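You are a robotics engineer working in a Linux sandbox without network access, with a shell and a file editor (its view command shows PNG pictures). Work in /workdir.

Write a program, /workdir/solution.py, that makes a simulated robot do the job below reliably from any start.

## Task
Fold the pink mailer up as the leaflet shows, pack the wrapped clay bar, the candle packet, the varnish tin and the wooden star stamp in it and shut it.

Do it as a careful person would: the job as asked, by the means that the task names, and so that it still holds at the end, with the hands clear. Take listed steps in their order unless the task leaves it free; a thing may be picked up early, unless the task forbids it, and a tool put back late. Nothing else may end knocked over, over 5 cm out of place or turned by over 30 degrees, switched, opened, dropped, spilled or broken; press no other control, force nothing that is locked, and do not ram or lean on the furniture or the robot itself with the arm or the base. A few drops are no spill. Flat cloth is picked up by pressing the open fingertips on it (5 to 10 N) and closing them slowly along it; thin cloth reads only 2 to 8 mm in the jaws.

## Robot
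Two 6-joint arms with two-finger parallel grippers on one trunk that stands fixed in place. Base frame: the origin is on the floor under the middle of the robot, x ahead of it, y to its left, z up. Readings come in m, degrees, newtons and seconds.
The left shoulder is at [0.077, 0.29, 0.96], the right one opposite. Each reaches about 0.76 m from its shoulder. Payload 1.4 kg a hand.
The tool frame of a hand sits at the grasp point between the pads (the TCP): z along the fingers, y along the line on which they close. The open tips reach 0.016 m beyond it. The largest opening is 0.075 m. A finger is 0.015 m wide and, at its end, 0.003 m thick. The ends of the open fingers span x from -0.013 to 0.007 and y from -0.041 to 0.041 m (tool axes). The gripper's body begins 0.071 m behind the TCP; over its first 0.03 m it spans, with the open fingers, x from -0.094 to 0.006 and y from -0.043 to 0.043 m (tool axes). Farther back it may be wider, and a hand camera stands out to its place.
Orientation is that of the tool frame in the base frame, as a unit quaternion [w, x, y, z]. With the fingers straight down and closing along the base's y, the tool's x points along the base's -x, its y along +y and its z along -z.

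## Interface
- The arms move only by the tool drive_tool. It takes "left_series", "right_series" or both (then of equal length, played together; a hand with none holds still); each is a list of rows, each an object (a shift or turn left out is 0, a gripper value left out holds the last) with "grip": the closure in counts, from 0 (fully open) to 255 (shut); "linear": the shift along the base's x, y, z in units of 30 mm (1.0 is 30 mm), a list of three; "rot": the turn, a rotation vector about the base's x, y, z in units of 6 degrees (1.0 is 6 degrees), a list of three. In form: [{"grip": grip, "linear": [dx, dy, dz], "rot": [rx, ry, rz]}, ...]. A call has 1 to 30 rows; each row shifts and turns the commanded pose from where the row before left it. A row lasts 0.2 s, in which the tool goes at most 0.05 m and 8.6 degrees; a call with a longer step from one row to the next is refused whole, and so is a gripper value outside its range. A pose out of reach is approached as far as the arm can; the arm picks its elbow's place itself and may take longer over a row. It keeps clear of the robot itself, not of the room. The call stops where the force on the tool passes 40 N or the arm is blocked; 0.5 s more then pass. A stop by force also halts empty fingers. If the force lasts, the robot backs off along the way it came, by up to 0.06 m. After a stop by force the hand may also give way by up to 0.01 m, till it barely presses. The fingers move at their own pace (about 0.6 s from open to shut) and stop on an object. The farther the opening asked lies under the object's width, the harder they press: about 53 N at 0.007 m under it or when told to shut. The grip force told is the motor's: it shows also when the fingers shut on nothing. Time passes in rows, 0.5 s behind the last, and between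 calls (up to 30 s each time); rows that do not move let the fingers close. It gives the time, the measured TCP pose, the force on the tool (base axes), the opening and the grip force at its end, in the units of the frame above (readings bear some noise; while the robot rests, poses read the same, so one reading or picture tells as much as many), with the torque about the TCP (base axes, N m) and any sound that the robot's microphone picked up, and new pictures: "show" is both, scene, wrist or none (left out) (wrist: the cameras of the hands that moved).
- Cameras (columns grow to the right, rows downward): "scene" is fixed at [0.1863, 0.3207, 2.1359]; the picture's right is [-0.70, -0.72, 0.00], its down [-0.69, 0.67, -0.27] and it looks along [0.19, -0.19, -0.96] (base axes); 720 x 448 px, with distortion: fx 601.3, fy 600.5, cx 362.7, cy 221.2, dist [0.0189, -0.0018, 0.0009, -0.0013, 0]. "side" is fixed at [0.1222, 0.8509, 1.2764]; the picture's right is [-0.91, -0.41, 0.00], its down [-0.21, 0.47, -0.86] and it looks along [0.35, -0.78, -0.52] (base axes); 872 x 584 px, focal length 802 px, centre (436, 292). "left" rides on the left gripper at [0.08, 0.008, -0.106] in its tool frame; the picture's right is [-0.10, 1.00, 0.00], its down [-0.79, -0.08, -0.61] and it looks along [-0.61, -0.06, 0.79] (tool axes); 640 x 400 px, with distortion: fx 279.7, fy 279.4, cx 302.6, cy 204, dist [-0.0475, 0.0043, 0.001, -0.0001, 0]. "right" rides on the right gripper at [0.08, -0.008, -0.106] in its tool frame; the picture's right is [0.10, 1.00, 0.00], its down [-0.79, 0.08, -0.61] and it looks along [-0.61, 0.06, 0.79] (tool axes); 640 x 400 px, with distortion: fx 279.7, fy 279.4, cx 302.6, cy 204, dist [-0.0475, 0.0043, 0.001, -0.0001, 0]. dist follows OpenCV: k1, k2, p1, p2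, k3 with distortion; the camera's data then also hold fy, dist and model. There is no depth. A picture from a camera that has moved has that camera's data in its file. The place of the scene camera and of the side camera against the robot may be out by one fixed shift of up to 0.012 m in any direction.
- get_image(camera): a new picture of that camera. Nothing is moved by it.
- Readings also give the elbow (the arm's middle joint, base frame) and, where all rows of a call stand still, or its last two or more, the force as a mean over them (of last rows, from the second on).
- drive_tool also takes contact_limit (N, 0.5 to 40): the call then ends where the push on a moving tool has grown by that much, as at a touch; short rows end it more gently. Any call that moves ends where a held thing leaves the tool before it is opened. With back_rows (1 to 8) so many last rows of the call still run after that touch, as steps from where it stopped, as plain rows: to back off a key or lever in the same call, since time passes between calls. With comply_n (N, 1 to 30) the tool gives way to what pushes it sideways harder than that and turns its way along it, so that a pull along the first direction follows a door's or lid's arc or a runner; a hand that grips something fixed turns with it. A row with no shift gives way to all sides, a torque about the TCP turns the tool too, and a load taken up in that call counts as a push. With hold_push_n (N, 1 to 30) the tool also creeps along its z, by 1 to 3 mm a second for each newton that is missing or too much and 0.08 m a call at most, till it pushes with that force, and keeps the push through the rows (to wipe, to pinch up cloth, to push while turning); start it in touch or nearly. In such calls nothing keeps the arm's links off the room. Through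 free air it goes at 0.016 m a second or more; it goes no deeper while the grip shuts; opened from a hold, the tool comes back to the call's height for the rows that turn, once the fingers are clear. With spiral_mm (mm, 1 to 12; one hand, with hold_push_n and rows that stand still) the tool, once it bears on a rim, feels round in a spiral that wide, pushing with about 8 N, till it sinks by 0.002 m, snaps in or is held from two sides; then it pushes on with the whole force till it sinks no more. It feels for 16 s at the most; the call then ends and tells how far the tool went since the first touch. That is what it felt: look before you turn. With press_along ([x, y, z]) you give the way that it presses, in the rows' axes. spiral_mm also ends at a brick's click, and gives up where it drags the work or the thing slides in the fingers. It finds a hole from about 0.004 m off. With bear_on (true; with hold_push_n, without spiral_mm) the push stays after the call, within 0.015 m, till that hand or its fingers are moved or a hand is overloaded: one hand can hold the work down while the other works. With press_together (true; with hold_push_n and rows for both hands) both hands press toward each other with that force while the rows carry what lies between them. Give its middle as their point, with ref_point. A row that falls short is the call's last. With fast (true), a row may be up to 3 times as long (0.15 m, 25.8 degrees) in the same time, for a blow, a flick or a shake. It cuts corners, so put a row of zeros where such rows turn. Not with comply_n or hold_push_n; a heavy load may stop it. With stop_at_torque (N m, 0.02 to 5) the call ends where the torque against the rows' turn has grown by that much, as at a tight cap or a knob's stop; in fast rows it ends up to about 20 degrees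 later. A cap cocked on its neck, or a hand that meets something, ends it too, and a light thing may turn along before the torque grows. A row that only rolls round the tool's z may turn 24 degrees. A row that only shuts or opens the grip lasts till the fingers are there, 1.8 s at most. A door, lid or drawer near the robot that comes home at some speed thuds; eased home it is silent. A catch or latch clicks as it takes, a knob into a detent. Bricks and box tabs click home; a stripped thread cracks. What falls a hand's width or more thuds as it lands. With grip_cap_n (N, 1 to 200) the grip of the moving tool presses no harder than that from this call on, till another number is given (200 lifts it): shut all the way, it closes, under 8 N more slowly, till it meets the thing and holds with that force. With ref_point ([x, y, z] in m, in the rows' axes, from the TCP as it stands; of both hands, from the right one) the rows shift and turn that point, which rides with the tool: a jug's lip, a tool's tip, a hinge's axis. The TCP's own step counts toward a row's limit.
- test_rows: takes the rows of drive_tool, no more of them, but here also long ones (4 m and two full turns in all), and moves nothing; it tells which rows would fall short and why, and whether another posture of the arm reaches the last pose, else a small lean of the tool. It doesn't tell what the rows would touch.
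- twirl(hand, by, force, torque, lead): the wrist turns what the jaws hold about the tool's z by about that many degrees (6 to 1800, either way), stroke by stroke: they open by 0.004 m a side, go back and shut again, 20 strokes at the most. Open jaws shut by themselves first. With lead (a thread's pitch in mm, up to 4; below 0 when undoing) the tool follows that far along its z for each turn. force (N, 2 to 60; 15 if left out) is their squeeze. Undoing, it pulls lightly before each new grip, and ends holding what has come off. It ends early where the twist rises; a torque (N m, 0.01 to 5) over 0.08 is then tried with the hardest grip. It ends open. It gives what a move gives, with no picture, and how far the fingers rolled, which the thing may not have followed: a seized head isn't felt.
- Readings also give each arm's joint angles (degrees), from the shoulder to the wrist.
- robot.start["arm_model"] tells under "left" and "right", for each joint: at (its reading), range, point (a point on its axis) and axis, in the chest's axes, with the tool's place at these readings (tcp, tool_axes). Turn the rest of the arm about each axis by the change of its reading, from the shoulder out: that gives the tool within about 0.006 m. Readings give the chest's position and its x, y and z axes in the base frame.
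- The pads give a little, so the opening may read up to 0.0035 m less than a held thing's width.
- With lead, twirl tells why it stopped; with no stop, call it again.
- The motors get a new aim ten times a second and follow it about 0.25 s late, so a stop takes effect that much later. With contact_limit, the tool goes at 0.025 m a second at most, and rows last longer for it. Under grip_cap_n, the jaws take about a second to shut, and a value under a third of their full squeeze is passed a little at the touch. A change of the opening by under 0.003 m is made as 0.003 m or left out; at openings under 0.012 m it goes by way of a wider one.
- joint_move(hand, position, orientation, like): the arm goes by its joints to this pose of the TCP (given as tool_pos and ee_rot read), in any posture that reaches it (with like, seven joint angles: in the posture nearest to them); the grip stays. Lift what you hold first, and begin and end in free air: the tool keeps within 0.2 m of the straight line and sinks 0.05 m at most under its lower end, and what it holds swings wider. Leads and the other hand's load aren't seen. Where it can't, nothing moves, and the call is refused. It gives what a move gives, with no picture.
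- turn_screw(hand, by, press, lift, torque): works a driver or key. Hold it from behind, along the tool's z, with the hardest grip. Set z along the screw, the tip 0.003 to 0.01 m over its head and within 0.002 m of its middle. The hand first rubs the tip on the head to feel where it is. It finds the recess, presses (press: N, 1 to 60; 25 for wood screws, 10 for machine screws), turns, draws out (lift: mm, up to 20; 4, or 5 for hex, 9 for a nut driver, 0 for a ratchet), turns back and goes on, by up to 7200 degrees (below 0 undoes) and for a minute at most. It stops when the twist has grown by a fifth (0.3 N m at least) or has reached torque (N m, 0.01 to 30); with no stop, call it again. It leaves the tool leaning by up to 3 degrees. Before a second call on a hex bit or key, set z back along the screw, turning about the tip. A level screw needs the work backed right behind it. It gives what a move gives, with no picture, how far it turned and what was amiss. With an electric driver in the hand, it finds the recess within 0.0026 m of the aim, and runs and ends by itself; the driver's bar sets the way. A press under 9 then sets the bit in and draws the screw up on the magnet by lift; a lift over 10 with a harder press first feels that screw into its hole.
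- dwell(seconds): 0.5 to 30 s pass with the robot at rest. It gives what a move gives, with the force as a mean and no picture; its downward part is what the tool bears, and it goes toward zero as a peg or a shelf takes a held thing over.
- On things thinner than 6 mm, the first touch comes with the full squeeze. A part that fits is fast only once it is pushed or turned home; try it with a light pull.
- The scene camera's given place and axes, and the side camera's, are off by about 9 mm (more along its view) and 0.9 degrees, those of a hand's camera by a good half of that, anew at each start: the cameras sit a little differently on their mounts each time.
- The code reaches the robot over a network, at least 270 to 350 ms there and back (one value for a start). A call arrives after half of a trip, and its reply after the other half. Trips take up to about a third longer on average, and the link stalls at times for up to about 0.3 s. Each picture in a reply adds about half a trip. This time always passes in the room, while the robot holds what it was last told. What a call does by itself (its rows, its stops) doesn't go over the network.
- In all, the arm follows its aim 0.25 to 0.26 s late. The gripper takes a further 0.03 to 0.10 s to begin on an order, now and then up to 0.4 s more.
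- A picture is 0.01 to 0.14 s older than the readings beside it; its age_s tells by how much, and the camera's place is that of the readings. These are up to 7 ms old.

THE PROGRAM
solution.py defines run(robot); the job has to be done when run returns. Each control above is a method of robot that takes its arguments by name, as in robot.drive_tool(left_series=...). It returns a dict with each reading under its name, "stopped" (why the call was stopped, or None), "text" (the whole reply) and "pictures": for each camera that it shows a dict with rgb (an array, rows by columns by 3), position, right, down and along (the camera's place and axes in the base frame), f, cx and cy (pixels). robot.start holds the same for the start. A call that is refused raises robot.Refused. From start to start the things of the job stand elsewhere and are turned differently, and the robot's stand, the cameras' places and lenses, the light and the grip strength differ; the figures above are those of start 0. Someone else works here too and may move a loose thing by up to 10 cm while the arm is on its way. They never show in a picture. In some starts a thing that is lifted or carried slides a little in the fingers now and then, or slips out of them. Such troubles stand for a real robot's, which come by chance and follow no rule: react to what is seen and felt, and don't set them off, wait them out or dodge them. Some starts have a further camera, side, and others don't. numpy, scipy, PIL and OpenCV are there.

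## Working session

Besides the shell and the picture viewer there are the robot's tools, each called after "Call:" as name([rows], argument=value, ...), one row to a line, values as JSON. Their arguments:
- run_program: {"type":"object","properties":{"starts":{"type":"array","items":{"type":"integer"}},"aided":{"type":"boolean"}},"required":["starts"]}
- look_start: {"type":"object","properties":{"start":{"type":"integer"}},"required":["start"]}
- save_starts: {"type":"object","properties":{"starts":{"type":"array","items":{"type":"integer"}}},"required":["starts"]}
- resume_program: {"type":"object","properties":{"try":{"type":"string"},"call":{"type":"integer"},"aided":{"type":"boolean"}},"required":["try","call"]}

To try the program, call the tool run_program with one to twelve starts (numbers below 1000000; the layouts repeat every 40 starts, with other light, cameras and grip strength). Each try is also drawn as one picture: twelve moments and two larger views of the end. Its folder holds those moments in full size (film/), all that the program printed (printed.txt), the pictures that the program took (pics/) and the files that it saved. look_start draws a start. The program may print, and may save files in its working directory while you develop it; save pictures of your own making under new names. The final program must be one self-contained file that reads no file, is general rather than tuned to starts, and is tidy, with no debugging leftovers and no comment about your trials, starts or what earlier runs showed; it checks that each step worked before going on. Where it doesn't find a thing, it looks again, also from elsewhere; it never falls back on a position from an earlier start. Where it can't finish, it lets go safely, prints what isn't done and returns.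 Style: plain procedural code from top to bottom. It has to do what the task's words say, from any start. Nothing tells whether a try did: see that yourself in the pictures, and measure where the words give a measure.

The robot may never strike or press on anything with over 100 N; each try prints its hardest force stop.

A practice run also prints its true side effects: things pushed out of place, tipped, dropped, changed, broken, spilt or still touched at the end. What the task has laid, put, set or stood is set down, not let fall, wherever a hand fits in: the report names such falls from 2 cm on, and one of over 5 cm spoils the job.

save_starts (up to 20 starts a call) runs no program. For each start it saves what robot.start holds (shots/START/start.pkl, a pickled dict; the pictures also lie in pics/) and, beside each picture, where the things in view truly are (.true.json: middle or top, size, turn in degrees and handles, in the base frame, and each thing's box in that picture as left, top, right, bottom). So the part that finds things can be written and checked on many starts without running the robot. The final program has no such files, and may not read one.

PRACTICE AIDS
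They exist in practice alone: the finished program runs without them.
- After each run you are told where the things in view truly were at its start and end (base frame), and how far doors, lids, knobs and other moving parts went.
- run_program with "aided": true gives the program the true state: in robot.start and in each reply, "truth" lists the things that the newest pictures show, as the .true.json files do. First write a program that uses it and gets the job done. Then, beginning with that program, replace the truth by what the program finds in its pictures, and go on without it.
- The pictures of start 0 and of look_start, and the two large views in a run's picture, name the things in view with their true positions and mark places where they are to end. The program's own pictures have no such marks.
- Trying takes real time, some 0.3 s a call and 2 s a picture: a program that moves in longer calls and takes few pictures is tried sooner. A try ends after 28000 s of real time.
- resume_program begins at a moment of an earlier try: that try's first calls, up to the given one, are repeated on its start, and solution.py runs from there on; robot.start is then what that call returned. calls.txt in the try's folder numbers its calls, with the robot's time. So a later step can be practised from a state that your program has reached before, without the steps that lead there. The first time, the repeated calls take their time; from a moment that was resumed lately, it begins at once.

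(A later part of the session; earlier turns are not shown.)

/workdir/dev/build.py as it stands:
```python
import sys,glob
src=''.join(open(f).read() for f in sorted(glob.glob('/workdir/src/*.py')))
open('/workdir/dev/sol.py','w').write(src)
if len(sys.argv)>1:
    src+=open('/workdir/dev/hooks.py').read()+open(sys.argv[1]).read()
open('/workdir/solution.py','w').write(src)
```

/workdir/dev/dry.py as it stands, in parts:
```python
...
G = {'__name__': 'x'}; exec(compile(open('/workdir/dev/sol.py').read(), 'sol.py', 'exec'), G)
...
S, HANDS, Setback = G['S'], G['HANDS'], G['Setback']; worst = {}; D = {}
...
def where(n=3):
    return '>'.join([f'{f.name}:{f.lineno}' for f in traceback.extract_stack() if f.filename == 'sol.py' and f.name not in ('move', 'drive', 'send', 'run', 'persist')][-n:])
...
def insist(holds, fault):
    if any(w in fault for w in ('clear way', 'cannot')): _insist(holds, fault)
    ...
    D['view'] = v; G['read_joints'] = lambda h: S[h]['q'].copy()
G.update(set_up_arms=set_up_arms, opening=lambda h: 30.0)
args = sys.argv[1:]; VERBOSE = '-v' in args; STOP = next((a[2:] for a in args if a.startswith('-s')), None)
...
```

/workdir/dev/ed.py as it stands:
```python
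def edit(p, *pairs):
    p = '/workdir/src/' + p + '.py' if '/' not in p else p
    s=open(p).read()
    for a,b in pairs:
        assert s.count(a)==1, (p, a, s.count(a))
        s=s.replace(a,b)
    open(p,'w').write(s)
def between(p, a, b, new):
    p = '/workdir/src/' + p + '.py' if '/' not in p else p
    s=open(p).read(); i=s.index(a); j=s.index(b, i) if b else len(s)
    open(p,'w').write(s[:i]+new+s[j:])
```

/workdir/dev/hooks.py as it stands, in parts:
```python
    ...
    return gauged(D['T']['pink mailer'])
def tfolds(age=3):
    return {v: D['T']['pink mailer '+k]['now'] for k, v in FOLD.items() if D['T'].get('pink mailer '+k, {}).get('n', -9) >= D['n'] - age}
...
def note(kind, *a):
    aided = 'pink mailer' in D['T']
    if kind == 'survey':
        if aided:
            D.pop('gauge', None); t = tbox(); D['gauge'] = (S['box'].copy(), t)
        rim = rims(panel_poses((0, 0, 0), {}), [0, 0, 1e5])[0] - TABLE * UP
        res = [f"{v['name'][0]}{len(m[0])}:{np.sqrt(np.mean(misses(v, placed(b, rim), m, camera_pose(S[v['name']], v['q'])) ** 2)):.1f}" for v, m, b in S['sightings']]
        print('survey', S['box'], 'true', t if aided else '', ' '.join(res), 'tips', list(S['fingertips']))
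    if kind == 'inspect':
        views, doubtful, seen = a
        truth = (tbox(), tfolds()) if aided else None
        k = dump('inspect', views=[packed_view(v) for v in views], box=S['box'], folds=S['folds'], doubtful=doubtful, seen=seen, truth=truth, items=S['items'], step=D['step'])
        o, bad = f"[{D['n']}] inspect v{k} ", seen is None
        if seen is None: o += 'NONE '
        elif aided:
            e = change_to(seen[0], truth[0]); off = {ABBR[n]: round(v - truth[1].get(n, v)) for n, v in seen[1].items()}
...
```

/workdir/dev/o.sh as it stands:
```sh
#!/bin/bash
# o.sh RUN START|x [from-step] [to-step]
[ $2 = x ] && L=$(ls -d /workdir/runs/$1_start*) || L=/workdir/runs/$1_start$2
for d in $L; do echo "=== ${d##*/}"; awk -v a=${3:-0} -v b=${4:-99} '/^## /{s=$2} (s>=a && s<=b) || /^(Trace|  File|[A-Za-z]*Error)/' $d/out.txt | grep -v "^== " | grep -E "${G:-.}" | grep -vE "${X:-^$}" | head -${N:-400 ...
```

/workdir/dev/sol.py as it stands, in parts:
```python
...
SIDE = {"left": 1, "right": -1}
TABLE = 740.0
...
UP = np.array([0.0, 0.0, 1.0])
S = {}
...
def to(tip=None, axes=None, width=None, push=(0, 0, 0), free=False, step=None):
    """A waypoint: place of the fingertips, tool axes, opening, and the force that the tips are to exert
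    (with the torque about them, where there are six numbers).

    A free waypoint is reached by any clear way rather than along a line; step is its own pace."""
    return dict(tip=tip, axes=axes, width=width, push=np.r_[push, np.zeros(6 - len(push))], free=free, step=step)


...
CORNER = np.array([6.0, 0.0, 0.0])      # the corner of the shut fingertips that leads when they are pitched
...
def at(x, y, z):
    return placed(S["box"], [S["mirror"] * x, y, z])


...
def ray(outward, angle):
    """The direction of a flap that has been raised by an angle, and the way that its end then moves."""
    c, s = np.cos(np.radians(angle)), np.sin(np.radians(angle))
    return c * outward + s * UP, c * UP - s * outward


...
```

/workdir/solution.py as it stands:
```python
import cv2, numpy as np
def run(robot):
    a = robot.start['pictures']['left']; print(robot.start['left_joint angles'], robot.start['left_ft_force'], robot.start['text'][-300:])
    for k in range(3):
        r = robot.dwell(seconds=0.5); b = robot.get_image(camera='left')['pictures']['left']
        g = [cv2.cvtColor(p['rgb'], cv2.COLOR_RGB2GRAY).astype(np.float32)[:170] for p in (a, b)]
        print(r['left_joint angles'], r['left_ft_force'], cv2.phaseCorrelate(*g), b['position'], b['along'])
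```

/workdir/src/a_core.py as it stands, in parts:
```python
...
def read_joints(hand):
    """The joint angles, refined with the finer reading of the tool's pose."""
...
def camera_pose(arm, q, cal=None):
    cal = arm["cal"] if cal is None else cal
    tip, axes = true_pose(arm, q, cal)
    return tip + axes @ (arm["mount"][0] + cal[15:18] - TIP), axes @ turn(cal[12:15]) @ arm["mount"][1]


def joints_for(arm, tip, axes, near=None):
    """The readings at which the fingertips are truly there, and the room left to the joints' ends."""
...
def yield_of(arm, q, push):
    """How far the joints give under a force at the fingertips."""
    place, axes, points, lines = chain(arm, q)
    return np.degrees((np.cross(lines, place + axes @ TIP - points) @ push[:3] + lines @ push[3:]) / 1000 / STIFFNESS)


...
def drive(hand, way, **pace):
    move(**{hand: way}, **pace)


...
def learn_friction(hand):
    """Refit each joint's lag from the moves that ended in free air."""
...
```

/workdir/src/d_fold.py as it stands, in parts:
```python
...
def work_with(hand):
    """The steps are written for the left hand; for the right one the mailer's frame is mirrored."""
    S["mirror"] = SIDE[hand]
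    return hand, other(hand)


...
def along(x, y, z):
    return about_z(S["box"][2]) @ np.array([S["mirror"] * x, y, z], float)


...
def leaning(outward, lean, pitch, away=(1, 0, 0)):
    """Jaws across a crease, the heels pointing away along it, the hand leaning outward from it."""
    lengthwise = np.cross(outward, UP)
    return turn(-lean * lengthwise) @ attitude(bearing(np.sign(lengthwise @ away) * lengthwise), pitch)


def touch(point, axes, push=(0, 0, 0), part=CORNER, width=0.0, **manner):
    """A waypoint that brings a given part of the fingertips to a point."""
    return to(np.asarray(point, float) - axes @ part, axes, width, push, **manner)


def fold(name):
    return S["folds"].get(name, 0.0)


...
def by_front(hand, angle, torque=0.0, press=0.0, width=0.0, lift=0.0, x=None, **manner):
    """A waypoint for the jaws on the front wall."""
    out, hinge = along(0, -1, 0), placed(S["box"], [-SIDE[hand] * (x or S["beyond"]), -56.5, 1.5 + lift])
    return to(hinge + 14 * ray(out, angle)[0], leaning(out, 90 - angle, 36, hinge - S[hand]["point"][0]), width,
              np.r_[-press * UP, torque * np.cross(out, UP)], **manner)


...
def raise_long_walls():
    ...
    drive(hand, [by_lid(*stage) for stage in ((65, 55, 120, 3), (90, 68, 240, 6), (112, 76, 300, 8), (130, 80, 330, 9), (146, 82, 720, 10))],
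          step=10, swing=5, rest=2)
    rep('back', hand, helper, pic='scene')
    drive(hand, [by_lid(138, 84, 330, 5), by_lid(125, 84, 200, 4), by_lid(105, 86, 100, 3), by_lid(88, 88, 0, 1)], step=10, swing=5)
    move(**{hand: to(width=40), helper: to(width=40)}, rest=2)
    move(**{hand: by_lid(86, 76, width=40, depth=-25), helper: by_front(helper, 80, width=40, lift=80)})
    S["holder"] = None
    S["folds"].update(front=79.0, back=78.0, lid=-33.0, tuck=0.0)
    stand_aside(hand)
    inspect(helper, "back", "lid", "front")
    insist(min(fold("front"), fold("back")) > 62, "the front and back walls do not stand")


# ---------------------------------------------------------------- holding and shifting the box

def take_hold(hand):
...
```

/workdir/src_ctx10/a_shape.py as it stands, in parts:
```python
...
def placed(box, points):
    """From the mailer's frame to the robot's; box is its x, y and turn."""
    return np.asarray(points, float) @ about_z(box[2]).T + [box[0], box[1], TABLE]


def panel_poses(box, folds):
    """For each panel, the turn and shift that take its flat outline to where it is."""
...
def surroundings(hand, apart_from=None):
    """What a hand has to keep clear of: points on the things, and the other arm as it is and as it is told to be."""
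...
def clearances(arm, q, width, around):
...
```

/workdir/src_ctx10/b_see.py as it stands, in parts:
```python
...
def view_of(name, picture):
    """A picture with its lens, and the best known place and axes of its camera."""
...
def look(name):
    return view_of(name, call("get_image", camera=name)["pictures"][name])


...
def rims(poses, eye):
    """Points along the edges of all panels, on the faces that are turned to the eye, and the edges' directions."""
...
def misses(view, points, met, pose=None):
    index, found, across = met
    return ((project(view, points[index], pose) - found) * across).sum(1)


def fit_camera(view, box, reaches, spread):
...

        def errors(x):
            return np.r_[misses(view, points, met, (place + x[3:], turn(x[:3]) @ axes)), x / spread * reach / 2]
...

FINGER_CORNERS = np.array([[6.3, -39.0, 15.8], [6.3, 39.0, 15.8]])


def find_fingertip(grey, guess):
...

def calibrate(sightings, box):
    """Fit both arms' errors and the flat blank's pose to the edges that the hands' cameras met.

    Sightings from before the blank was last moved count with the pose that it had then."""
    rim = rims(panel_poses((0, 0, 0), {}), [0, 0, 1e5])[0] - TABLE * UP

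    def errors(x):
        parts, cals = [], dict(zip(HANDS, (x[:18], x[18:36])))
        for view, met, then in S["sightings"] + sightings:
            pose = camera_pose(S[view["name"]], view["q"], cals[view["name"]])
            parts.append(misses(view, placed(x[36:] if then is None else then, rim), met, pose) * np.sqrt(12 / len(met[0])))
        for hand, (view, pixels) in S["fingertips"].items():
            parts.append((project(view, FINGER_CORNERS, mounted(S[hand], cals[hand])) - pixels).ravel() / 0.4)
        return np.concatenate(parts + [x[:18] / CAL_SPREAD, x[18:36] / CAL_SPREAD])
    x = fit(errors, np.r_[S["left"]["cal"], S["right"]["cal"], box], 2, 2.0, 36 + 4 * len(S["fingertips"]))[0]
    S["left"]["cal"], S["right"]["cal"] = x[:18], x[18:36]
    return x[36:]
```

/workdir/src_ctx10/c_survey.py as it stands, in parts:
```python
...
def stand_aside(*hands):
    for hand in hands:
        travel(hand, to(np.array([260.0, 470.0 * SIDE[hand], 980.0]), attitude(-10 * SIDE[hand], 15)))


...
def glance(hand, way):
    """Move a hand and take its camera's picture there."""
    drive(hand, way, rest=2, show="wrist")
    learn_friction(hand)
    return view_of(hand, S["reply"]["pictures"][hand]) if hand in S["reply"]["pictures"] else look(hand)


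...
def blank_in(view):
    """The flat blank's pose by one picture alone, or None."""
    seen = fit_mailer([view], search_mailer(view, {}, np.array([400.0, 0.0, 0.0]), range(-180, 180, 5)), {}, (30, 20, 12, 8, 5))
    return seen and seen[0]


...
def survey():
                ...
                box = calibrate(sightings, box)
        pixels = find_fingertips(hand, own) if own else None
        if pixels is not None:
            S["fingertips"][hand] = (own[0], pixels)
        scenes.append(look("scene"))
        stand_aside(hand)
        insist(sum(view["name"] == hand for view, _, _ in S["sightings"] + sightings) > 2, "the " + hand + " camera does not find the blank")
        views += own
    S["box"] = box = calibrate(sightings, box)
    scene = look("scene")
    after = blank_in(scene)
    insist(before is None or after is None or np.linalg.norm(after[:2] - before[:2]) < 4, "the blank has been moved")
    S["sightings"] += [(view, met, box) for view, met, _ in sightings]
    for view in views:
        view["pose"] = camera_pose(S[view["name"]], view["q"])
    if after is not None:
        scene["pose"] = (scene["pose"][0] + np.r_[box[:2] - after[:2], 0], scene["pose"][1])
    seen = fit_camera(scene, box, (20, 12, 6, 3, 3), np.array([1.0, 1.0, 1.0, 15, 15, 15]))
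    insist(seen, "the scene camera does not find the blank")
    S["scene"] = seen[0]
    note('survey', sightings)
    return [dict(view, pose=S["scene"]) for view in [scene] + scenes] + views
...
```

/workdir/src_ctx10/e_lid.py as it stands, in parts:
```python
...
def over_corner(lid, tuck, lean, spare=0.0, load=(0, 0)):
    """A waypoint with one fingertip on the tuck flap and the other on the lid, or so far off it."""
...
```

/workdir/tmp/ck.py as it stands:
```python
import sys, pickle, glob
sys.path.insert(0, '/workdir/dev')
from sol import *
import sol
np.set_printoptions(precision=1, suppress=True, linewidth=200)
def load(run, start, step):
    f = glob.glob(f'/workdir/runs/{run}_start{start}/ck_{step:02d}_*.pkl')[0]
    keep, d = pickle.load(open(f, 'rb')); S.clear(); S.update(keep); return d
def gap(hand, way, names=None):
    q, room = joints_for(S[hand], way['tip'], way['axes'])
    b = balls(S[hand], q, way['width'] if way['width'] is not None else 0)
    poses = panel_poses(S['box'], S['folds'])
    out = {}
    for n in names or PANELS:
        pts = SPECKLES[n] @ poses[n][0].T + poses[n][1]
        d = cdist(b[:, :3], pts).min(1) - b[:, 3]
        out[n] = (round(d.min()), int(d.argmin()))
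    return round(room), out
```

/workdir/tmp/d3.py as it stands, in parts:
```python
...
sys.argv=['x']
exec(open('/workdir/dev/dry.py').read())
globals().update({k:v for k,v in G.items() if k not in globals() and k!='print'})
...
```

```bash
cd /workdir && export OMP_NUM_THREADS=1 && python3 dev/build.py && python3 dev/mosaic.py tmp/m.png 2 1.6 - runs/083_start11/pics/206_scene.png runs/083_start11/pics/220_scene.png 2>&1 | tail -1; cat dev/mosaic.py; cat > tmp/g1.py <<'EOF'
import sys; sys.path.insert(0,'/workdir/tmp')
from ck import *
load('083', 11, 8)
S['folds'].update({'right wall': 43., 'right top':0., 'right inner':0., 'back':56., 'front':80.})
work_with('left')
def bf(hand, angle, pitch, lift, x, width):
    out, hinge = along(0, -1, 0), placed(S["box"], [-SIDE[hand] * x, -56.5, 1.5 + lift])
    return to(hinge + 14 * ray(out, angle)[0], leaning(out, 90 - angle, pitch, hinge - S[hand]["point"][0]), width)
for ang in (78, 88):
  for pitch in (36, 30, 24, 18):
    for x in (50, 35):
        print(ang, pitch, x, gap('right', bf('right', ang, pitch, 10, x, 56), ['right wall', 'right inner', 'lid', 'right wing']))
EOF
python3 tmp/g1.py
```

```text
import sys,cv2,numpy as np
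# usage: out cols scale [crop x0,y0,x1,y1 or -] files...
out,cols,sc,crop=sys.argv[1],int(sys.argv[2]),float(sys.argv[3]),sys.argv[4]
ims=[]
for f in sys.argv[5:]:
    im=cv2.imread(f)
    if crop!='-':
        a=[int(x) for x in crop.split(',')]; im=im[a[1]:a[3],a[0]:a[2]]
    im=cv2.resize(im,None,fx=sc,fy=sc,interpolation=cv2.INTER_AREA if sc<1 else cv2.INTER_CUBIC)
    cv2.putText(im,f.split('/')[-1][:-4],(4,16),0,0.55,(0,255,255),1,cv2.LINE_AA); ims.append(im)
H=max(i.shape[0] for i in ims);W=max(i.shape[1] for i in ims)
ims=[cv2.copyMakeBorder(i,0,H-i.shape[0],0,W-i.shape[1],0) for i in ims]
while len(ims)%cols: ims.append(np.zeros_like(ims[0]))
cv2.imwrite(out,np.vstack([np.hstack(ims[i:i+cols]) for i in range(0,len(ims),cols)]))
78 36 50 (35, {'right wall': (48, 24), 'right inner': (4, 24), 'lid': (115, 47), 'right wing': (116, 48)})
78 36 35 (37, {'right wall': (36, 24), 'right inner': (2, 24), 'lid': (115, 47), 'right wing': (118, 48)})
78 30 50 (38, {'right wall': (48, 45), 'right inner': (6, 24), 'lid': (115, 47), 'right wing': (117, 47)})
78 30 35 (40, {'right wall': (44, 24), 'right inner': (10, 24), 'lid': (115, 47), 'right wing': (120, 48)})
78 24 50 (42, {'right wall': (49, 45), 'right inner': (16, 24), 'lid': (115, 46), 'right wing': (118, 47)})
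78 24 35 (45, {'right wall': (53, 24), 'right inner': (23, 24), 'lid': (115, 46), 'right wing': (121, 48)})
78 18 50 (47, {'right wall': (49, 45), 'right inner': (29, 24), 'lid': (115, 46), 'right wing': (119, 47)})
78 18 35 (50, {'right wall': (61, 45), 'right inner': (37, 24), 'lid': (115, 46), 'right wing': (123, 47)})
88 36 50 (45, {'right wall': (45, 45), 'right inner': (-7, 24), 'lid': (104, 49), 'right wing': (105, 49)})
88 36 35 (47, {'right wall': (36, 24), 'right inner': (-10, 24), 'lid': (104, 49), 'right wing': (106, 50)})
88 30 50 (49, {'right wall': (45, 45), 'right inner': (-6, 24), 'lid': (105, 49), 'right wing': (106, 49)})
88 30 35 (51, {'right wall': (43, 24), 'right inner': (2, 24), 'lid': (105, 49), 'right wing': (108, 49)})
88 24 50 (53, {'right wall': (46, 45), 'right inner': (8, 24), 'lid': (106, 48), 'right wing': (107, 49)})
88 24 35 (56, {'right wall': (52, 24), 'right inner': (16, 24), 'lid': (106, 48), 'right wing': (110, 49)})
88 18 50 (58, {'right wall': (46, 45), 'right inner': (23, 24), 'lid': (106, 48), 'right wing': (109, 49)})
88 18 35 (60, {'right wall': (59, 45), 'right inner': (31, 24), 'lid': (106, 48), 'right wing': (112, 49)})
```

View /workdir/tmp/m.png

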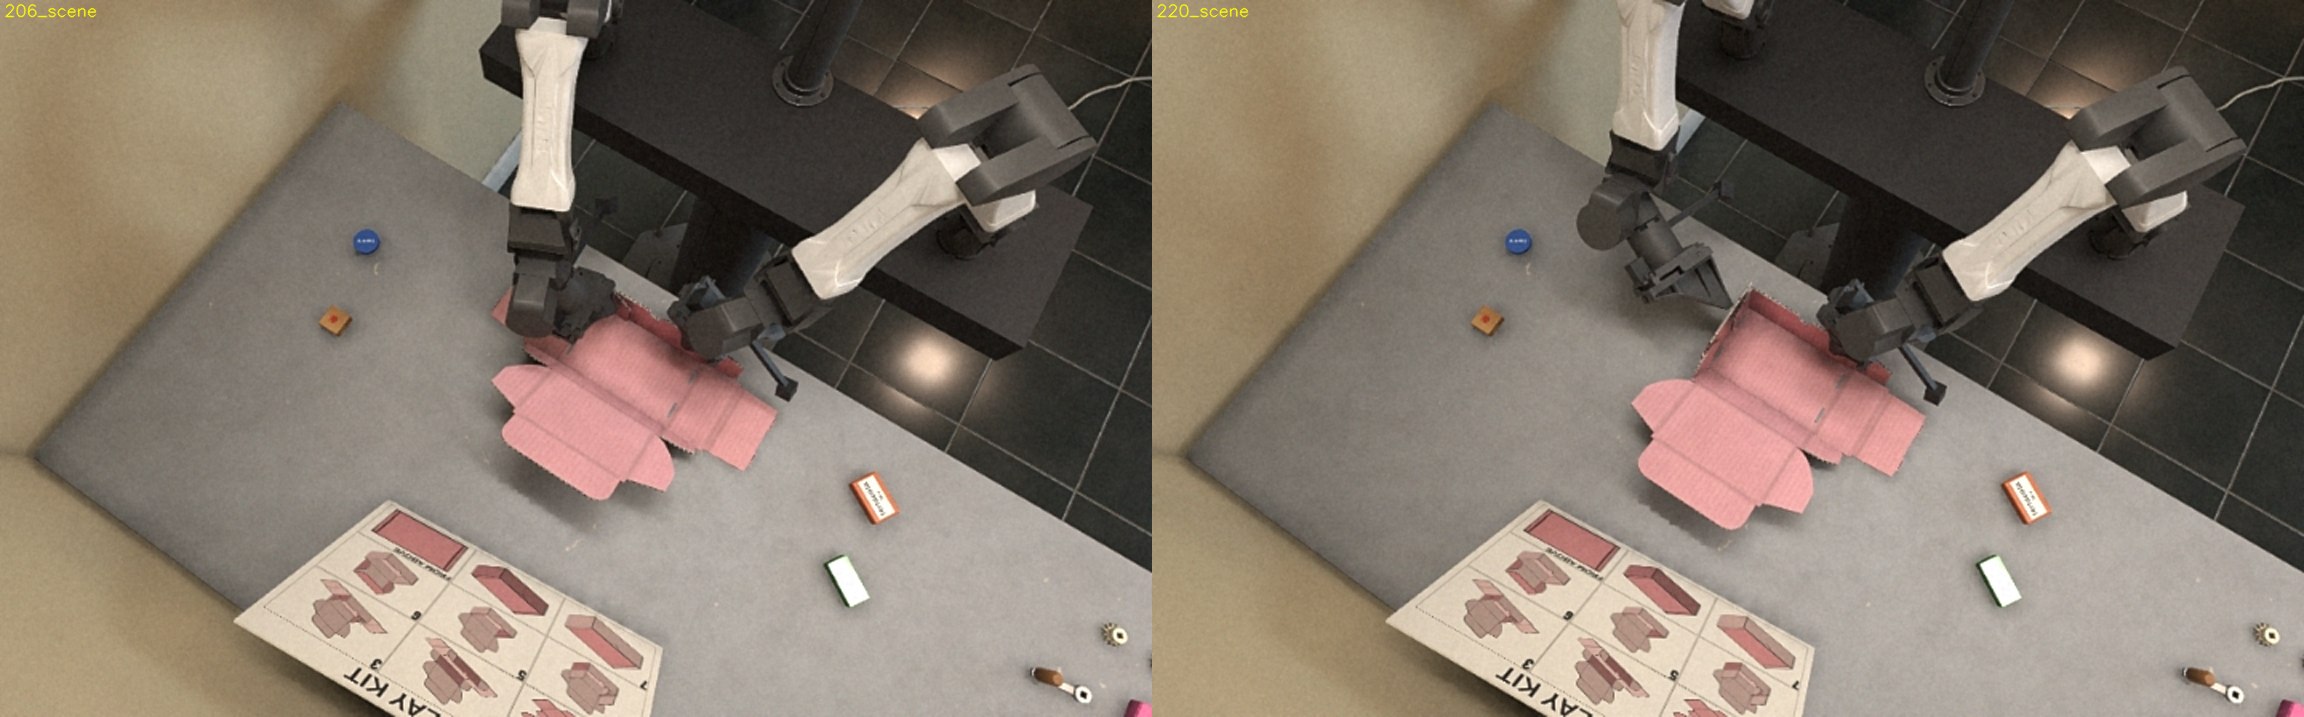

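```bash
cd /workdir && export OMP_NUM_THREADS=1 && python3 - <<'EOF'
import sys; sys.path.insert(0,'dev')
from ed import *
edit('d_fold', ('''    """A waypoint for the jaws on the front wall."""
    out, hinge = along(0, -1, 0), placed(S["box"], [-SIDE[hand] * (x or S["beyond"]), -56.5, 1.5 + lift])
    return to(hinge + 14 * ray(out, angle)[0], leaning(out, 90 - angle, 36, hinge - S[hand]["point"][0]), width,''',
'''    """A waypoint for the jaws on the front wall; steeper where the camera has to clear a half raised flap."""
    out, hinge = along(0, -1, 0), placed(S["box"], [-SIDE[hand] * (x or S["beyond"]), -56.5, 1.5 + lift])
    pitch = 19 if 15 < fold(hand + " wall") < 70 else 36
    return to(hinge + 14 * ray(out, angle)[0], leaning(out, 90 - angle, pitch, hinge - S[hand]["point"][0]), width,'''))
edit('c_survey', ('''    drive(hand, way, rest=2, show="wrist")
    learn_friction(hand)
    return view_of(hand, S["reply"]["pictures"][hand]) if hand in S["reply"]["pictures"] else look(hand)
''', '''    drive(hand, way, rest=1)
    for _ in range(4):
        before = read_joints(hand)
        drive(hand, to(), show="wrist")
        if np.abs(read_joints(hand) - before).max() < 0.12:
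            break
    learn_friction(hand)
    return view_of(hand, S["reply"]["pictures"][hand]) if hand in S["reply"]["pictures"] else look(hand)
'''))
EOF
sed -n '/^def survey/,/^def inspect/p' src/c_survey.py | head -5; cat tmp/replay.py; G=survey dev/o.sh 083 x 0 5 | cut -c1-250
```

```text
def survey():
    """Look at the flat blank from many sides, to learn its pose and the errors of the arms and cameras."""
    sightings, views, scenes, box = [], [], [], S["box"]
    before = blank_in(look("scene"))
    for hand in HANDS:
"""offline replay of find_blank + the first survey from a run's pictures"""
import sys, pickle, glob, json, os, numpy as np, cv2
os.environ.update(OMP_NUM_THREADS='1', OPENBLAS_NUM_THREADS='1')
G = {'__name__': 'x'}; exec(compile(open('/workdir/dev/sol.py').read(), 'sol.py', 'exec'), G)
np.set_printoptions(precision=1, suppress=True, linewidth=220)
S, HANDS = G['S'], G['HANDS']
def picture(f):
    d = json.load(open(f[:-4] + '.json')); d['rgb'] = cv2.imread(f)[:, :, ::-1]; return d
def truth(s):
    T={}
    for f in glob.glob(f'/workdir/shots/{s}/pics/*.true.json'):
        d=json.load(open(f)); d=d if isinstance(d,list) else d.get('things',d)
        for t in d: T[t['name']]=t
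    t = T['pink mailer']; return np.array([t['centre'][0]*1000,t['centre'][1]*1000,t['yaw']])
_read = G['read_joints']
def replay(run, s, verbose=False):
    class R: start = pickle.load(open(f'/workdir/shots/{s % 40}/start.pkl', 'rb'))
    G['read_joints'] = _read; G['set_up_arms'](R); G['read_joints'] = lambda h: S[h]['q'].copy()
    files = [f for f in sorted(glob.glob(f'/workdir/runs/{run}_start{s}/pics/*.png')) if '/000_' not in f]
    scenes = [f for f in files if 'scene' in f]; last = scenes[4]; files = [f for f in files if f <= last]
    own = {h: [f for f in files if h in f] for h in HANDS}
    def aside(*hands):
        for h in hands: S[h]['aim'] = S[h]['q'] = G['joints_for'](S[h], np.array([260.0, 470.0 * G['SIDE'][h], 980.0]), G['attitude'](-10 * G['SIDE'][h], 15))[0]
    def glance(hand, way):
        p = picture(own[hand].pop(0)); arm = S[hand]
        axes = G['square_up'](np.c_[p['right'], p['down'], p['along']]) @ arm['mount'][1].T
        place = np.array(p['position']) * 1000 - axes @ arm['mount'][0]
        arm['q'] = G['solve'](arm, place, axes, G['joints_for'](dict(arm, cal=np.zeros(18)), place + axes @ G['TIP'], axes)[0])[0]
        return G['view_of'](hand, p)
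    def note(kind, sightings):
        rim = G['rims'](G['panel_poses']((0, 0, 0), {}), [0, 0, 1e5])[0] - 740 * G['UP']
        print(s, 'survey', S['box'], 'err', G['change_to'](S['box'], truth(s % 40)), ' '.join(f"{v['name'][0]}{len(m[0])}:{np.sqrt(np.mean(G['misses'](v, G['placed'](b, rim), m, G['camera_pose'](S[v['name']], v['q'])) ** 2)):.1f}" for v, m, b in S['sightings']))
        if verbose: print(S['left']['cal'], '\n', S['right']['cal'])
    aside(*HANDS)
    G.update(stand_aside=aside, glance=glance, viewpoint=lambda hand, *a: True if own[hand] else None, look=lambda n: G['view_of'](n, picture(scenes.pop(0))), note=note)
    G['find_blank'](); print('first', G['change_to'](S['box'], truth(s % 40)), end=' ')
    return G['survey']()
if __name__ == '__main__':
    if '-v' in sys.argv:
        _fc, _cal = G['fit_camera'], G['calibrate']
        def fc(view, box, reaches, spread):
            r = _fc(view, box, reaches, spread)
            print('  fit', view['name'], box, None if r is None else (len(r[1][0]), r[0][0] - view['pose'][0], G['turn_of'](r[0][1] @ view['pose'][1].T))); return r
        G['fit_camera'] = fc
    for s in sys.argv[2:]:
        if s != '-v':
            try: replay(sys.argv[1], int(s), '-v' in sys.argv)
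            except G['Setback'] as e: print(s, 'SETBACK', e)
=== 083_start10
survey [446.2 -7.3 118.1] true [449 -16 117] l145:1.1 l176:0.7 l162:1.3 l128:0.6 l196:0.6 l168:1.1 l137:0.8 r140:0.9 r177:0.8 r196:0.9 r168:0.5 r167:0.6 r124:0.9 r137:0.9 tips ['left', 'right']
survey [450.3 59.6 176.1] true [454 50 175] l145:1.2 l176:0.9 l162:1.0 l128:0.5 l196:0.5 l168:1.2 l137:0.8 r140:1.0 r177:1.1 r196:1.1 r168:0.7 r167:0.6 r124:0.7 r137:1.4 l156:1.4 l137:1.2 l195:1.7 l19
=== 083_start11
survey [486 -135.8 87.4] true [493 -138 87] l152:0.8 l145:1.0 l197:1.0 l131:0.9 l184:0.9 l167:1.4 l161:1.4 r144:0.7 r192:0.7 r177:1.0 r131:0.6 r146:0.6 r142:0.7 r127:0.6 tips ['left', 'right']
survey [445.9 -63.8 4.4] true [453 -66 4] l152:0.9 l145:1.1 l197:1.2 l131:1.2 l184:1.1 l167:1.5 l161:1.3 r144:0.8 r192:0.9 r177:1.1 r131:0.8 r146:0.8 r142:0.9 r127:0.8 l171:1.0 l202:0.8 l164:0.8 l160:
=== 083_start14
survey [380.5 125 -172.7] true [384 127 -173] l169:1.0 l110:0.9 l194:1.2 l152:0.6 l201:0.5 l146:1.1 l152:0.7 r149:0.9 r180:0.7 r130:1.0 r148:0.6 r189:0.5 r162:1.2 r132:0.9 tips ['left', 'right']
survey [428.6 69.9 -178.2] true [432 71 -179] l169:1.2 l110:0.7 l194:1.1 l152:0.6 l201:0.6 l146:1.0 l152:0.8 r149:0.8 r180:0.6 r130:1.1 r148:0.5 r189:0.7 r162:1.2 r132:0.9 l183:1.1 l148:0.9 l202:1.3 l
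=== 083_start15
survey [398.2 -268.2 25 ] true [390 -274 24] l183:0.8 l190:0.7 l171:1.0 l172:1.8 l124:1.8 l144:0.4 r146:0.9 r176:0.9 r140:0.7 r116:0.6 r205:0.6 r171:0.6 r128:0.7 tips ['left', 'right']
survey [433.6 -63.5 5.8] true [429 -72 5] l183:0.8 l190:0.7 l171:1.7 l172:1.4 l124:2.0 l144:0.6 r146:1.4 r176:1.3 r140:0.6 r116:0.7 r205:0.7 r171:0.8 r128:0.6 l159:1.0 l175:1.1 l153:1.4 l148:0.4 l208:
=== 083_start2
survey [476.5 35.4 -58.4] true [474 39 -58] l166:1.0 l161:0.6 l202:1.1 l181:0.4 l179:0.4 l159:0.7 l143:0.8 r183:0.8 r195:0.8 r155:0.8 r169:0.8 r215:1.0 r189:1.3 r161:0.9 tips ['left', 'right']
survey [441.2 -47.8 -4.3] true [439 -45 -4] l166:1.1 l161:0.8 l202:1.1 l181:0.5 l179:0.4 l159:0.9 l143:0.8 r183:0.9 r195:0.8 r155:0.8 r169:0.8 r215:1.1 r189:1.3 r161:1.1 l138:0.8 l193:0.6 l142:1.1 l14
=== 083_start24
survey [287.2 -53.1 -72.1] true [294 -54 -72] l147:1.0 l126:0.9 l187:0.8 l147:0.7 l161:0.7 l139:0.7 l149:1.0 r179:0.8 r156:0.9 r161:0.9 r130:0.4 r226:0.7 r178:0.8 r158:0.8 tips ['left', 'right']
survey [344.9 -55.9 -5.3] true [352 -57 -5] l147:1.1 l126:1.2 l187:1.0 l147:0.6 l161:0.8 l139:0.9 l149:0.9 r179:0.9 r156:0.8 r161:1.0 r130:0.6 r226:0.8 r178:0.7 r158:1.1 l163:0.8 l136:0.8 l140:0.9 l12
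=== 083_start3
survey [394.6 -80.2 -109.4] true [378 -62 -104] l173:1.2 l160:3.0 l76:2.8 r199:1.3 r173:0.8 r184:1.0 r180:0.9 r183:0.8 r145:0.5 r159:1.1 tips ['left', 'right']
=== 083_start32
survey [352.2 -173 -5.3] true [361 -179 -6] l178:0.9 l149:1.0 l147:1.1 l157:0.6 l221:0.8 l175:1.7 l156:1.0 r156:1.1 r123:1.1 r146:0.9 r139:0.9 r188:0.7 r126:0.8 r129:0.9 tips ['left', 'right']
survey [357.9 -70.8 0.7] true [369 -78 0] l178:1.0 l149:1.1 l147:1.2 l157:0.6 l221:0.9 l175:1.7 l156:0.9 r156:1.5 r123:0.9 r146:0.9 r139:0.8 r188:0.9 r126:0.9 r129:0.9 l181:1.1 l146:1.2 l148:1.0 l158:
=== 083_start4
survey [402.1 -40.8 62.5] true [410 -37 63] l153:0.6 l142:0.7 l201:0.7 l136:0.5 l172:0.5 l141:0.9 l149:0.7 r134:1.6 r163:1.0 r144:0.9 r120:0.8 r190:0.9 r165:0.9 r139:1.0 tips ['left', 'right']
survey [427.7 -63.5 4.7] true [435 -59 6] l153:0.6 l142:0.7 l201:0.7 l136:0.6 l172:0.5 l141:0.9 l149:1.1 r134:1.7 r163:1.2 r144:0.8 r120:0.7 r190:0.9 r165:0.9 r139:1.0 l182:1.1 l210:0.9 l161:0.9 l156:
=== 083_start6
survey [389.3 -108.6 22.5] true [388 -106 23] l187:0.9 l144:0.9 l177:1.3 l169:0.5 l210:0.6 l132:1.2 l156:0.6 r146:1.7 r135:1.2 r167:0.9 r156:0.9 r215:1.2 r151:1.1 r135:1.0 tips ['left', 'right']
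survey [435.2 -65.3 2.2] true [433 -63 3] l187:1.0 l144:1.0 l177:1.2 l169:0.7 l210:0.6 l132:1.1 l156:0.7 r146:1.9 r135:1.2 r167:0.7 r156:0.8 r215:1.3 r151:1.0 r135:1.0 l189:1.4 l199:0.8 l153:1.3 l159:
=== 083_start7
survey [461.6 -37.5 -68.6] true [463 -25 -67] l221:1.0 l216:0.8 l196:0.9 l175:0.5 l179:0.8 l154:0.7 l158:0.9 r177:1.0 r178:0.8 r163:1.0 r158:1.4 r210:0.8 r190:1.3 r185:0.8 tips ['left', 'right']
survey [442.9 -54.7 -3.9] true [444 -43 -3] l221:1.2 l216:0.9 l196:0.9 l175:0.5 l179:0.8 l154:0.7 l158:1.0 r177:1.2 r178:0.7 r163:1.1 r158:1.5 r210:0.8 r190:1.4 r185:1.2 l157:1.1 l200:0.7 l153:1.1 l14
=== 083_start8
survey [368.4 -90.8 -83.7] true [372 -91 -84] l213:1.3 l160:0.7 l191:0.8 l174:0.7 l168:0.9 l144:1.0 l146:1.0 r167:0.6 r143:0.8 r164:0.9 r168:0.6 r224:0.8 r174:0.8 r147:0.8 tips ['left', 'right']
survey [426 -56.5 -3.3] true [430 -57 -4] l213:1.2 l160:0.8 l191:0.8 l174:0.9 l168:1.0 l144:1.0 l146:1.0 r167:0.7 r143:0.8 r164:0.8 r168:0.7 r224:0.9 r174:1.0 r147:0.9 l169:1.4 l200:1.1 l152:1.2 l131:
```

```bash
cd /workdir && export OMP_NUM_THREADS=1 && python3 - <<'EOF'
import sys; sys.path.insert(0,'dev')
from ed import *
edit('b_see', ('''def calibrate(sightings, box):''', '''def off_by(view, met, box, cal=None):
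    """By how many pixels the flat blank's edges miss those that a hand's camera met."""
    return misses(view, placed(box, FLAT_RIM), met, camera_pose(S[view["name"]], view["q"], cal))


def calibrate(sightings, box):'''),
('''    rim = rims(panel_poses((0, 0, 0), {}), [0, 0, 1e5])[0] - TABLE * UP

    def errors(x):''', '''    def errors(x):'''),
('''            pose = camera_pose(S[view["name"]], view["q"], cals[view["name"]])
            parts.append(misses(view, placed(x[36:] if then is None else then, rim), met, pose) * np.sqrt(12 / len(met[0])))''',
'''            parts.append(off_by(view, met, x[36:] if then is None else then, cals[view["name"]]) * np.sqrt(12 / len(met[0])))'''),
('''FINGER_CORNERS = np.array([[6.3, -39.0, 15.8], [6.3, 39.0, 15.8]])
''', '''FINGER_CORNERS = np.array([[6.3, -39.0, 15.8], [6.3, 39.0, 15.8]])
FLAT_RIM = rims(panel_poses((0, 0, 0), {}), [0, 0, 1e5])[0] - TABLE * UP
'''))
edit('c_survey', ('''    before = blank_in(look("scene"))
''', '''    before = blank_in(look("scene"))
    calibrate([], box)
'''),
('''        stand_aside(hand)
        insist(sum(view["name"] == hand for view, _, _ in S["sightings"] + sightings) > 2, "the " + hand + " camera does not find the blank")
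        views += own
    S["box"] = box = calibrate(sightings, box)
''', '''        stand_aside(hand)
        views += own
    sightings = [(view, met, None) for view, met, _ in sightings if np.mean(off_by(view, met, box) ** 2) < 2.5 ** 2]
    for hand in HANDS:
        insist(sum(view["name"] == hand for view, _, _ in S["sightings"] + sightings) > 3, "the " + hand + " camera does not find the blank")
    box = calibrate(sightings, box)
'''),
('''    S["sightings"] += [(view, met, box) for view, met, _ in sightings]
''', '''    S["box"] = box
    S["sightings"] += [(view, met, box) for view, met, _ in sightings]
'''))
edit('dev/dry.py', ("G.update(set_up_arms=set_up_arms, opening=lambda h: 30.0)", """G.update(set_up_arms=set_up_arms, opening=lambda h: 30.0, squeeze=lambda h: 30.0 if S[h]['width'] == 0 and 'clamp' in where(9) else 10.0)
_home = G['squeeze_home']; G['squeeze_home'] = lambda h: _home(h) or True"""))
edit('dev/hooks.py', ("def tfolds(age=3):", "def tfolds(age=1):"))
EOF
python3 dev/build.py && timeout 500 python3 dev/dry.py 11 10 24 32 34 2>&1 | cut -c1-200
```

```text
11 box [ 493. -138.   87.] edge 300 B [440. -60.   0.] A 425.0 rows 4551 parks 3 slides 3 15s
   FAIL shut_lid(): there is no clear way for the right arm guide_tuck_in:1947>travel:562
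10 box [449. -16. 117.] edge 250 B [440.  60. 180.] A 425.0 rows 4366 parks 2 slides 2 16s
   FAIL shut_lid(): there is no clear way for the right arm guide_tuck_in:1947>travel:562
24 box [294. -54. -72.] edge 155 B [358.8 -60.    0. ] A 396.0 rows 4405 parks 2 slides 3 12s
   FAIL shut_lid(): there is no clear way for the right arm guide_tuck_in:1947>travel:562
     body hold_at_station:1618>hold_by_front:1589 -8.1 left
     body hold_at_station:1619>shift_box:1598 0.7 left
     body fold_ear:1636>travel:564 -8.9 right
     body fold_ears:1680>fold_ear:1636 -13.1 right
     body fold_ears:1680>fold_ear:1637 1.2 right
32 box [ 361. -179.   -6.] edge 170 B [366.2 -60.    0. ] A 399.0 rows 4276 parks 2 slides 1 12s
   FAIL shut_lid(): there is no clear way for the right arm guide_tuck_in:1947>travel:562
     body hold_at_station:1618>hold_by_front:1589 -3.1 left
     body fold_ear:1636>travel:564 -5.4 right
     body fold_ears:1680>fold_ear:1636 -9.6 right
34 box [ 398. -140.  112.] edge 180 B [332.2  60.  180. ] A 385.0 rows 1055 parks 2 slides 2 5s
   FAIL raise_long_walls(): a pose that the job needs is out of reach take_lid:1494>scoop:1457>plan_leg:229
     body lay_blank:2030>slide_blank:1422 -1.8 left
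     body <genexpr>:1494>scoop:1451 -6.2 right
```

```bash
cd /workdir && export OMP_NUM_THREADS=1 && G='prop|close|press|inspect|home' dev/o.sh 083 10 16 17 | head -14 | cut -c1-190;  G='prop|close|press|inspect|home' dev/o.sh 083 11 17 17 | head -22 | cut -c1-190; cat > tmp/g2.py <<'EOF'
import sys; sys.path.insert(0,'/workdir/tmp')
from ck import *
load('083', 10, 17)
print(S['box'], S['folds'])
work_with('left')
axes = leaning(along(0, 1, 0), 21, 45, along(1, 0, 0))
part, foot = CORNER + [0, np.sign(axes[:, 1] @ along(0, 1, 0)) * 35, 0], at(0, 124, 0)
w = touch(foot, axes, -15 * UP, part, 66)
S['left']['q'] = joints_for(S['left'], w['tip'], w['axes'])[0]; S['left']['aim'] = S['left']['q'] + yield_of(S['left'], S['left']['q'], w['push']); S['left']['width'] = 66
work_with('right')
around = surroundings('right')
for lid in (0, 10, 20):
  for lean in (-8, 0, 8, 16, 24, 32):
    w = over_corner(lid, 58, lean, 22)
    q, room = joints_for(S['right'], w['tip'], w['axes'])
    print(lid, lean, round(w['width']), round(room), clearances(S['right'], q, w['width'], around))
EOF
python3 tmp/g2.py
```

```text
=== 083_start10
[396] inspect v28 err[0.8 -2.9 -0.1] F-8 LFE-7 LBE-7 RFE-7 LT+7 RT+11 || [431.5 -2.7 -89.9] F=90 B=89 LFE=90 LBE=90 LO=90 LT=88 LI=92 RFE=90 RT=89
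[409] inspect v29 err[-0.9 -1.1 -0.4] LFE-7 RBE-7 LT+7 RT+12 || [431.5 -2.7 -90.9] LID=3 TK=69 LFE=90 LT=88 RBE=90 RO=90 RT=88 RI=91
[448] inspect v30 err[-1.7 -0.7 0.5] LID+6 F-9 RFE-9 RBE-10 RT+13 || [422.5 -2.9 -69.9] F=90 LID=-4 TK=57 LW=104 RFE=90 RBE=90 RO=90 RT=88 RI=91 RW=100
[452] prop |l [-1 94 12] e[-6 2 -5] F[3 0 -18] w65.3 | dM[0 -2 0] B=91 LID=-4 LBE=90 LO=90 LT=88 LI=92 LW=104 RBE=90 RI=91 RW=100
[456] close (20, 80) [-0 0 -0] |r [-2 22 174] e[2 10 9] F[-1 -1 -2] w46.0 | dM[0 -1 -1] B=91 TK=79 LBE=90 LO=90 LT=88 LI=92 LW=104 RBE=90 RW=100
[458] close (34, 90) [-1.4 0.2 -2.4] |r [-3 23 167] e[2 31 27] F[-2 -1 -6] w46.0 | dM[0 -1 -1] B=91 LID=-4 TK=101 LBE=90 LO=90 LT=88 LI=92 LW=104 RBE=90 RW=100
[460] close (42, 102) [-3.1 0.4 -5.3] |r [-2 28 161] e[2 44 37] F[-3 0 -11] w42.4 | dM[0 -1 -1] B=91 LID=-5 TK=113 LBE=90 LO=90 LT=88 LI=92 LW=104 RBE=90 RW=100
[462] close (48, 112) [-4.6 0.8 -8.7] |r [-3 28 156] e[2 46 43] F[-5 1 -16] w38.9 | dM[0 -1 -1] B=91 LID=-6 TK=116 LBE=90 LO=90 LT=88 LI=92 LW=103 RBE=90 RW=100
[476] inspect v31 err[-1.3 1.3 -0.7] LID+7 LBE-8 LT+8 || [416.6 -7 -64.9] F=90 B=90 LID=-6 TK=70 LFE=90 LBE=90 LO=90 LT=88 LI=92 LW=103
[479] prop |l [-2 94 11] e[-6 2 -5] F[2 -1 -17] w65.3 | dM[-2 -1 -1] B=90 LID=-6 LBE=90 LO=90 LT=88 LI=92 LW=103 RBE=90 RI=91 RW=100
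[489] inspect v32 err[-1.3 1.9 -0.4] LID+6 LBE-8 LT+8 || [409.6 -10.1 -62.9] F=90 B=91 LID=-6 TK=70 LFE=90 LBE=90 LO=90 LT=88 LI=92 LW=103
[492] prop |l [-3 96 12] e[-7 3 -5] F[3 -1 -17] w65.3 | dM[-2 0 0] B=91 LID=-6 LBE=90 LO=90 LT=88 LI=92 LW=103 RBE=90 RI=91 RW=100
[502] inspect v33 err[-2.1 1.3 0.5] B-6 LID+8 LBE-9 LO+6 LT+7 || [404.7 -12.2 -60.9] F=90 B=91 LID=-6 TK=70 LFE=90 LBE=90 LO=90 LT=88 LI=92 LW=103
=== 083_start11
[492] prop |l [-3 91 11] e[-7 -2 -6] F[1 0 -17] w64.7 | dM[1 1 0] B=91 LBE=90 LO=90 LT=89 LI=90 LW=104 RBE=90 RI=91 RW=100
[496] close (20, 80) [-0 0 0] |r [-4 11 163] e[1 -1 -2] F[-1 1 -3] w44.1 | dM[1 1 0] B=91 LID=18 TK=88 LBE=90 LO=90 LT=89 LI=90 LW=103 RBE=90 RW=100
[498] close (34, 90) [-0.3 -0 0.1] |r [-3 -2 140] e[2 5 0] F[-2 2 -4] w47.2 | dM[1 1 0] B=91 LID=23 TK=104 LBE=90 LO=90 LI=90 LW=103 RBE=90 RT=88 RW=100
[500] close (42, 102) [-0.7 0.1 -0.1] |r [-2 -8 127] e[3 8 3] F[-2 3 -7] w42.1 | dM[1 1 0] F=90 B=91 LID=31 TK=115 LBE=90 LI=90 LW=103 RBE=90 RT=88 RW=100
[502] close (48, 112) [-0.9 0.3 -0.5] |r [-2 -14 117] e[3 5 4] F[-3 4 -8] w38.6 | dM[1 -3 -1] F=90 B=91 LID=41 TK=116 LBE=90 LT=89 LI=91 LW=103 RT=88 RW=100
[504] close (55, 113) [-1 0.6 -0.8] |r [-2 -20 106] e[3 3 3] F[-3 5 -8] w39.0 | dM[1 -3 -1] F=90 B=91 LID=49 TK=116 LBE=90 LT=89 LW=103 RT=88 RI=91 RW=100
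[508] close (62, 113) [-1.1 0.8 -0.8] |r [-2 -28 91] e[3 0 -1] F[-2 5 -7] w39.0 | dM[1 -3 -1] F=90 B=91 LID=61 TK=114 LBE=90 LW=103 RFE=90 RT=88 RI=91 RW=100
[510] close (68, 113) [-1.2 0.9 -0.6] |r [-2 -31 80] e[3 -1 -4] F[-2 4 -5] w39.0 | dM[1 -3 -1] F=90 B=91 LID=69 TK=112 LBE=90 LW=103 RFE=90 RT=88 RI=91 RW=100
[512] close (71, 113) [-1.3 1.1 -0.4] |r [-2 -32 76] e[3 -1 -3] F[-2 4 -4] w39.0 | dM[1 -3 -1] F=90 B=91 LID=72 TK=112 LBE=90 LW=103 RFE=90 RT=88 RI=91 RW=100
[514] press (71, -33, 0, 5.5) |r [2 -41 64] e[4 -9 -12] F[2 -3 1] w38.6 | dM[1 -3 -1] F=90 B=91 LID=81 TK=97 LBE=90 LW=103 RFE=90 RT=88 RI=91 RW=100
[516] press (71, -27, 4, 5.5) |r [3 -44 63] e[5 -9 -14] F[2 -4 2] w42.9 | dM[1 -3 -1] F=90 B=91 LID=83 TK=96 LBE=90 LW=103 RFE=90 RT=88 RI=91 RW=100
[518] press (72, -20, 9, 5.5) |r [4 -47 64] e[6 -9 -14] F[2 -3 2] w48.0 | dM[1 -3 -1] F=90 B=91 LID=84 TK=95 LBE=90 LW=103 RFE=90 RT=88 RI=91 RW=100
[520] press (75, -12, 14, 6) |r [4 -49 64] e[6 -7 -13] F[2 -2 2] w53.0 | dM[1 -3 -1] F=89 B=91 LID=86 TK=93 LBE=90 LW=103 RFE=90 RT=88 RI=91 RW=100
[522] press (82, -4, 20, 8) |r [4 -51 59] e[6 -4 -12] F[2 -2 1] w59.3 | dM[1 -3 -1] F=89 B=91 LID=91 TK=88 LBE=90 RFE=90 RO=90 RT=88 RI=91 RW=100
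[524] press (90, 0, 24, 12) |r [5 -52 60] e[7 -2 -3] F[1 0 -6] w62.8 | dM[1 -3 -1] F=89 B=91 LID=92 TK=88 LBE=90 RFE=90 RO=90 RT=88 RI=91 RW=100
[526] pressed |r [-1 -46 142] e[1 4 -1] F[1 -1 3] w63.2 | dM[1 -3 -1] F=89 B=91 LID=92 TK=88 LBE=90 LO=90 LT=89 LI=91 LW=103 RBE=90
[528] home |r [1 -45 58] e[6 -7 -5] F[-1 0 -16] w0.0 | dM[1 -3 -1] F=89 B=91 LID=92 TK=88 LBE=90 LW=103 RFE=90 RT=88 RI=91 RW=100
[533] inspect v34 err[1.5 -2.5 -0.8] RBE-7 RT+8 || [426.4 0 -68.6] F=89 B=91 LID=92 TK=88 RFE=90 RBE=90 RO=90 RT=88 RI=91 RW=100
[420.8  -3.6 -69.5] {'back': np.float64(87.14278833343485), 'lid': np.float64(1.8866536218187775), 'front': np.float64(80.78388664694884), 'tuck': np.float64(56.22262397366406), 'left front ear': np.float64(82.27694936015749), 'left back ear': np.float64(82.67781935119409), 'left wall': np.float64(89.74978798969563), 'right front ear': np.float64(80.8229397109327), 'right back ear': np.float64(79.10279591993105), 'right wall': np.float64(93.25146828378013), 'left top': np.float64(94.72339431174983), 'left inner': np.float64(91.79773143069193), 'right top': np.float64(100.94362200427342), 'right inner': np.float64(86.93592319582979), 'left wing': np.float64(104.48006454006874), 'right wing': np.float64(100.0)}
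0 -8 49 14 [  1.5  41.2 190.4 160.8]
0 0 49 -90 [ -3.5  37.8 184.5 139.3]
0 8 49 -90 [  2.   39.5 174.1 181.9]
0 16 50 -90 [ -3.5  55.3 153.3 182.1]
0 24 52 -90 [ -5.1  68.6 137.4 169.1]
0 32 54 -90 [-10.5  71.  123.2 155.4]
10 -8 49 21 [  7.7  49.3 184.  143.5]
10 0 50 3 [  5.1  43.1 184.4 172. ]
10 8 51 -90 [ -1.9  47.5 168.1 132.8]
10 16 52 -90 [ -7.6  59.1 152.  121.8]
10 24 55 -90 [ -4.7  66.9 138.5 112. ]
10 32 59 -90 [ -2.3  53.7 138.6 113.2]
20 -8 50 27 [  0.9  58.  174.  129.4]
20 0 51 12 [ -2.3  51.3 174.4 156.3]
20 8 53 -10 [  1.8  44.9 166.7 177.1]
20 16 56 -90 [ -3.1  56.6 147.8 122.5]
20 24 60 -90 [ -3.8  65.4 131.3 113.1]
20 32 66 -90 [-10.7  66.7 115.6 118.3]
```

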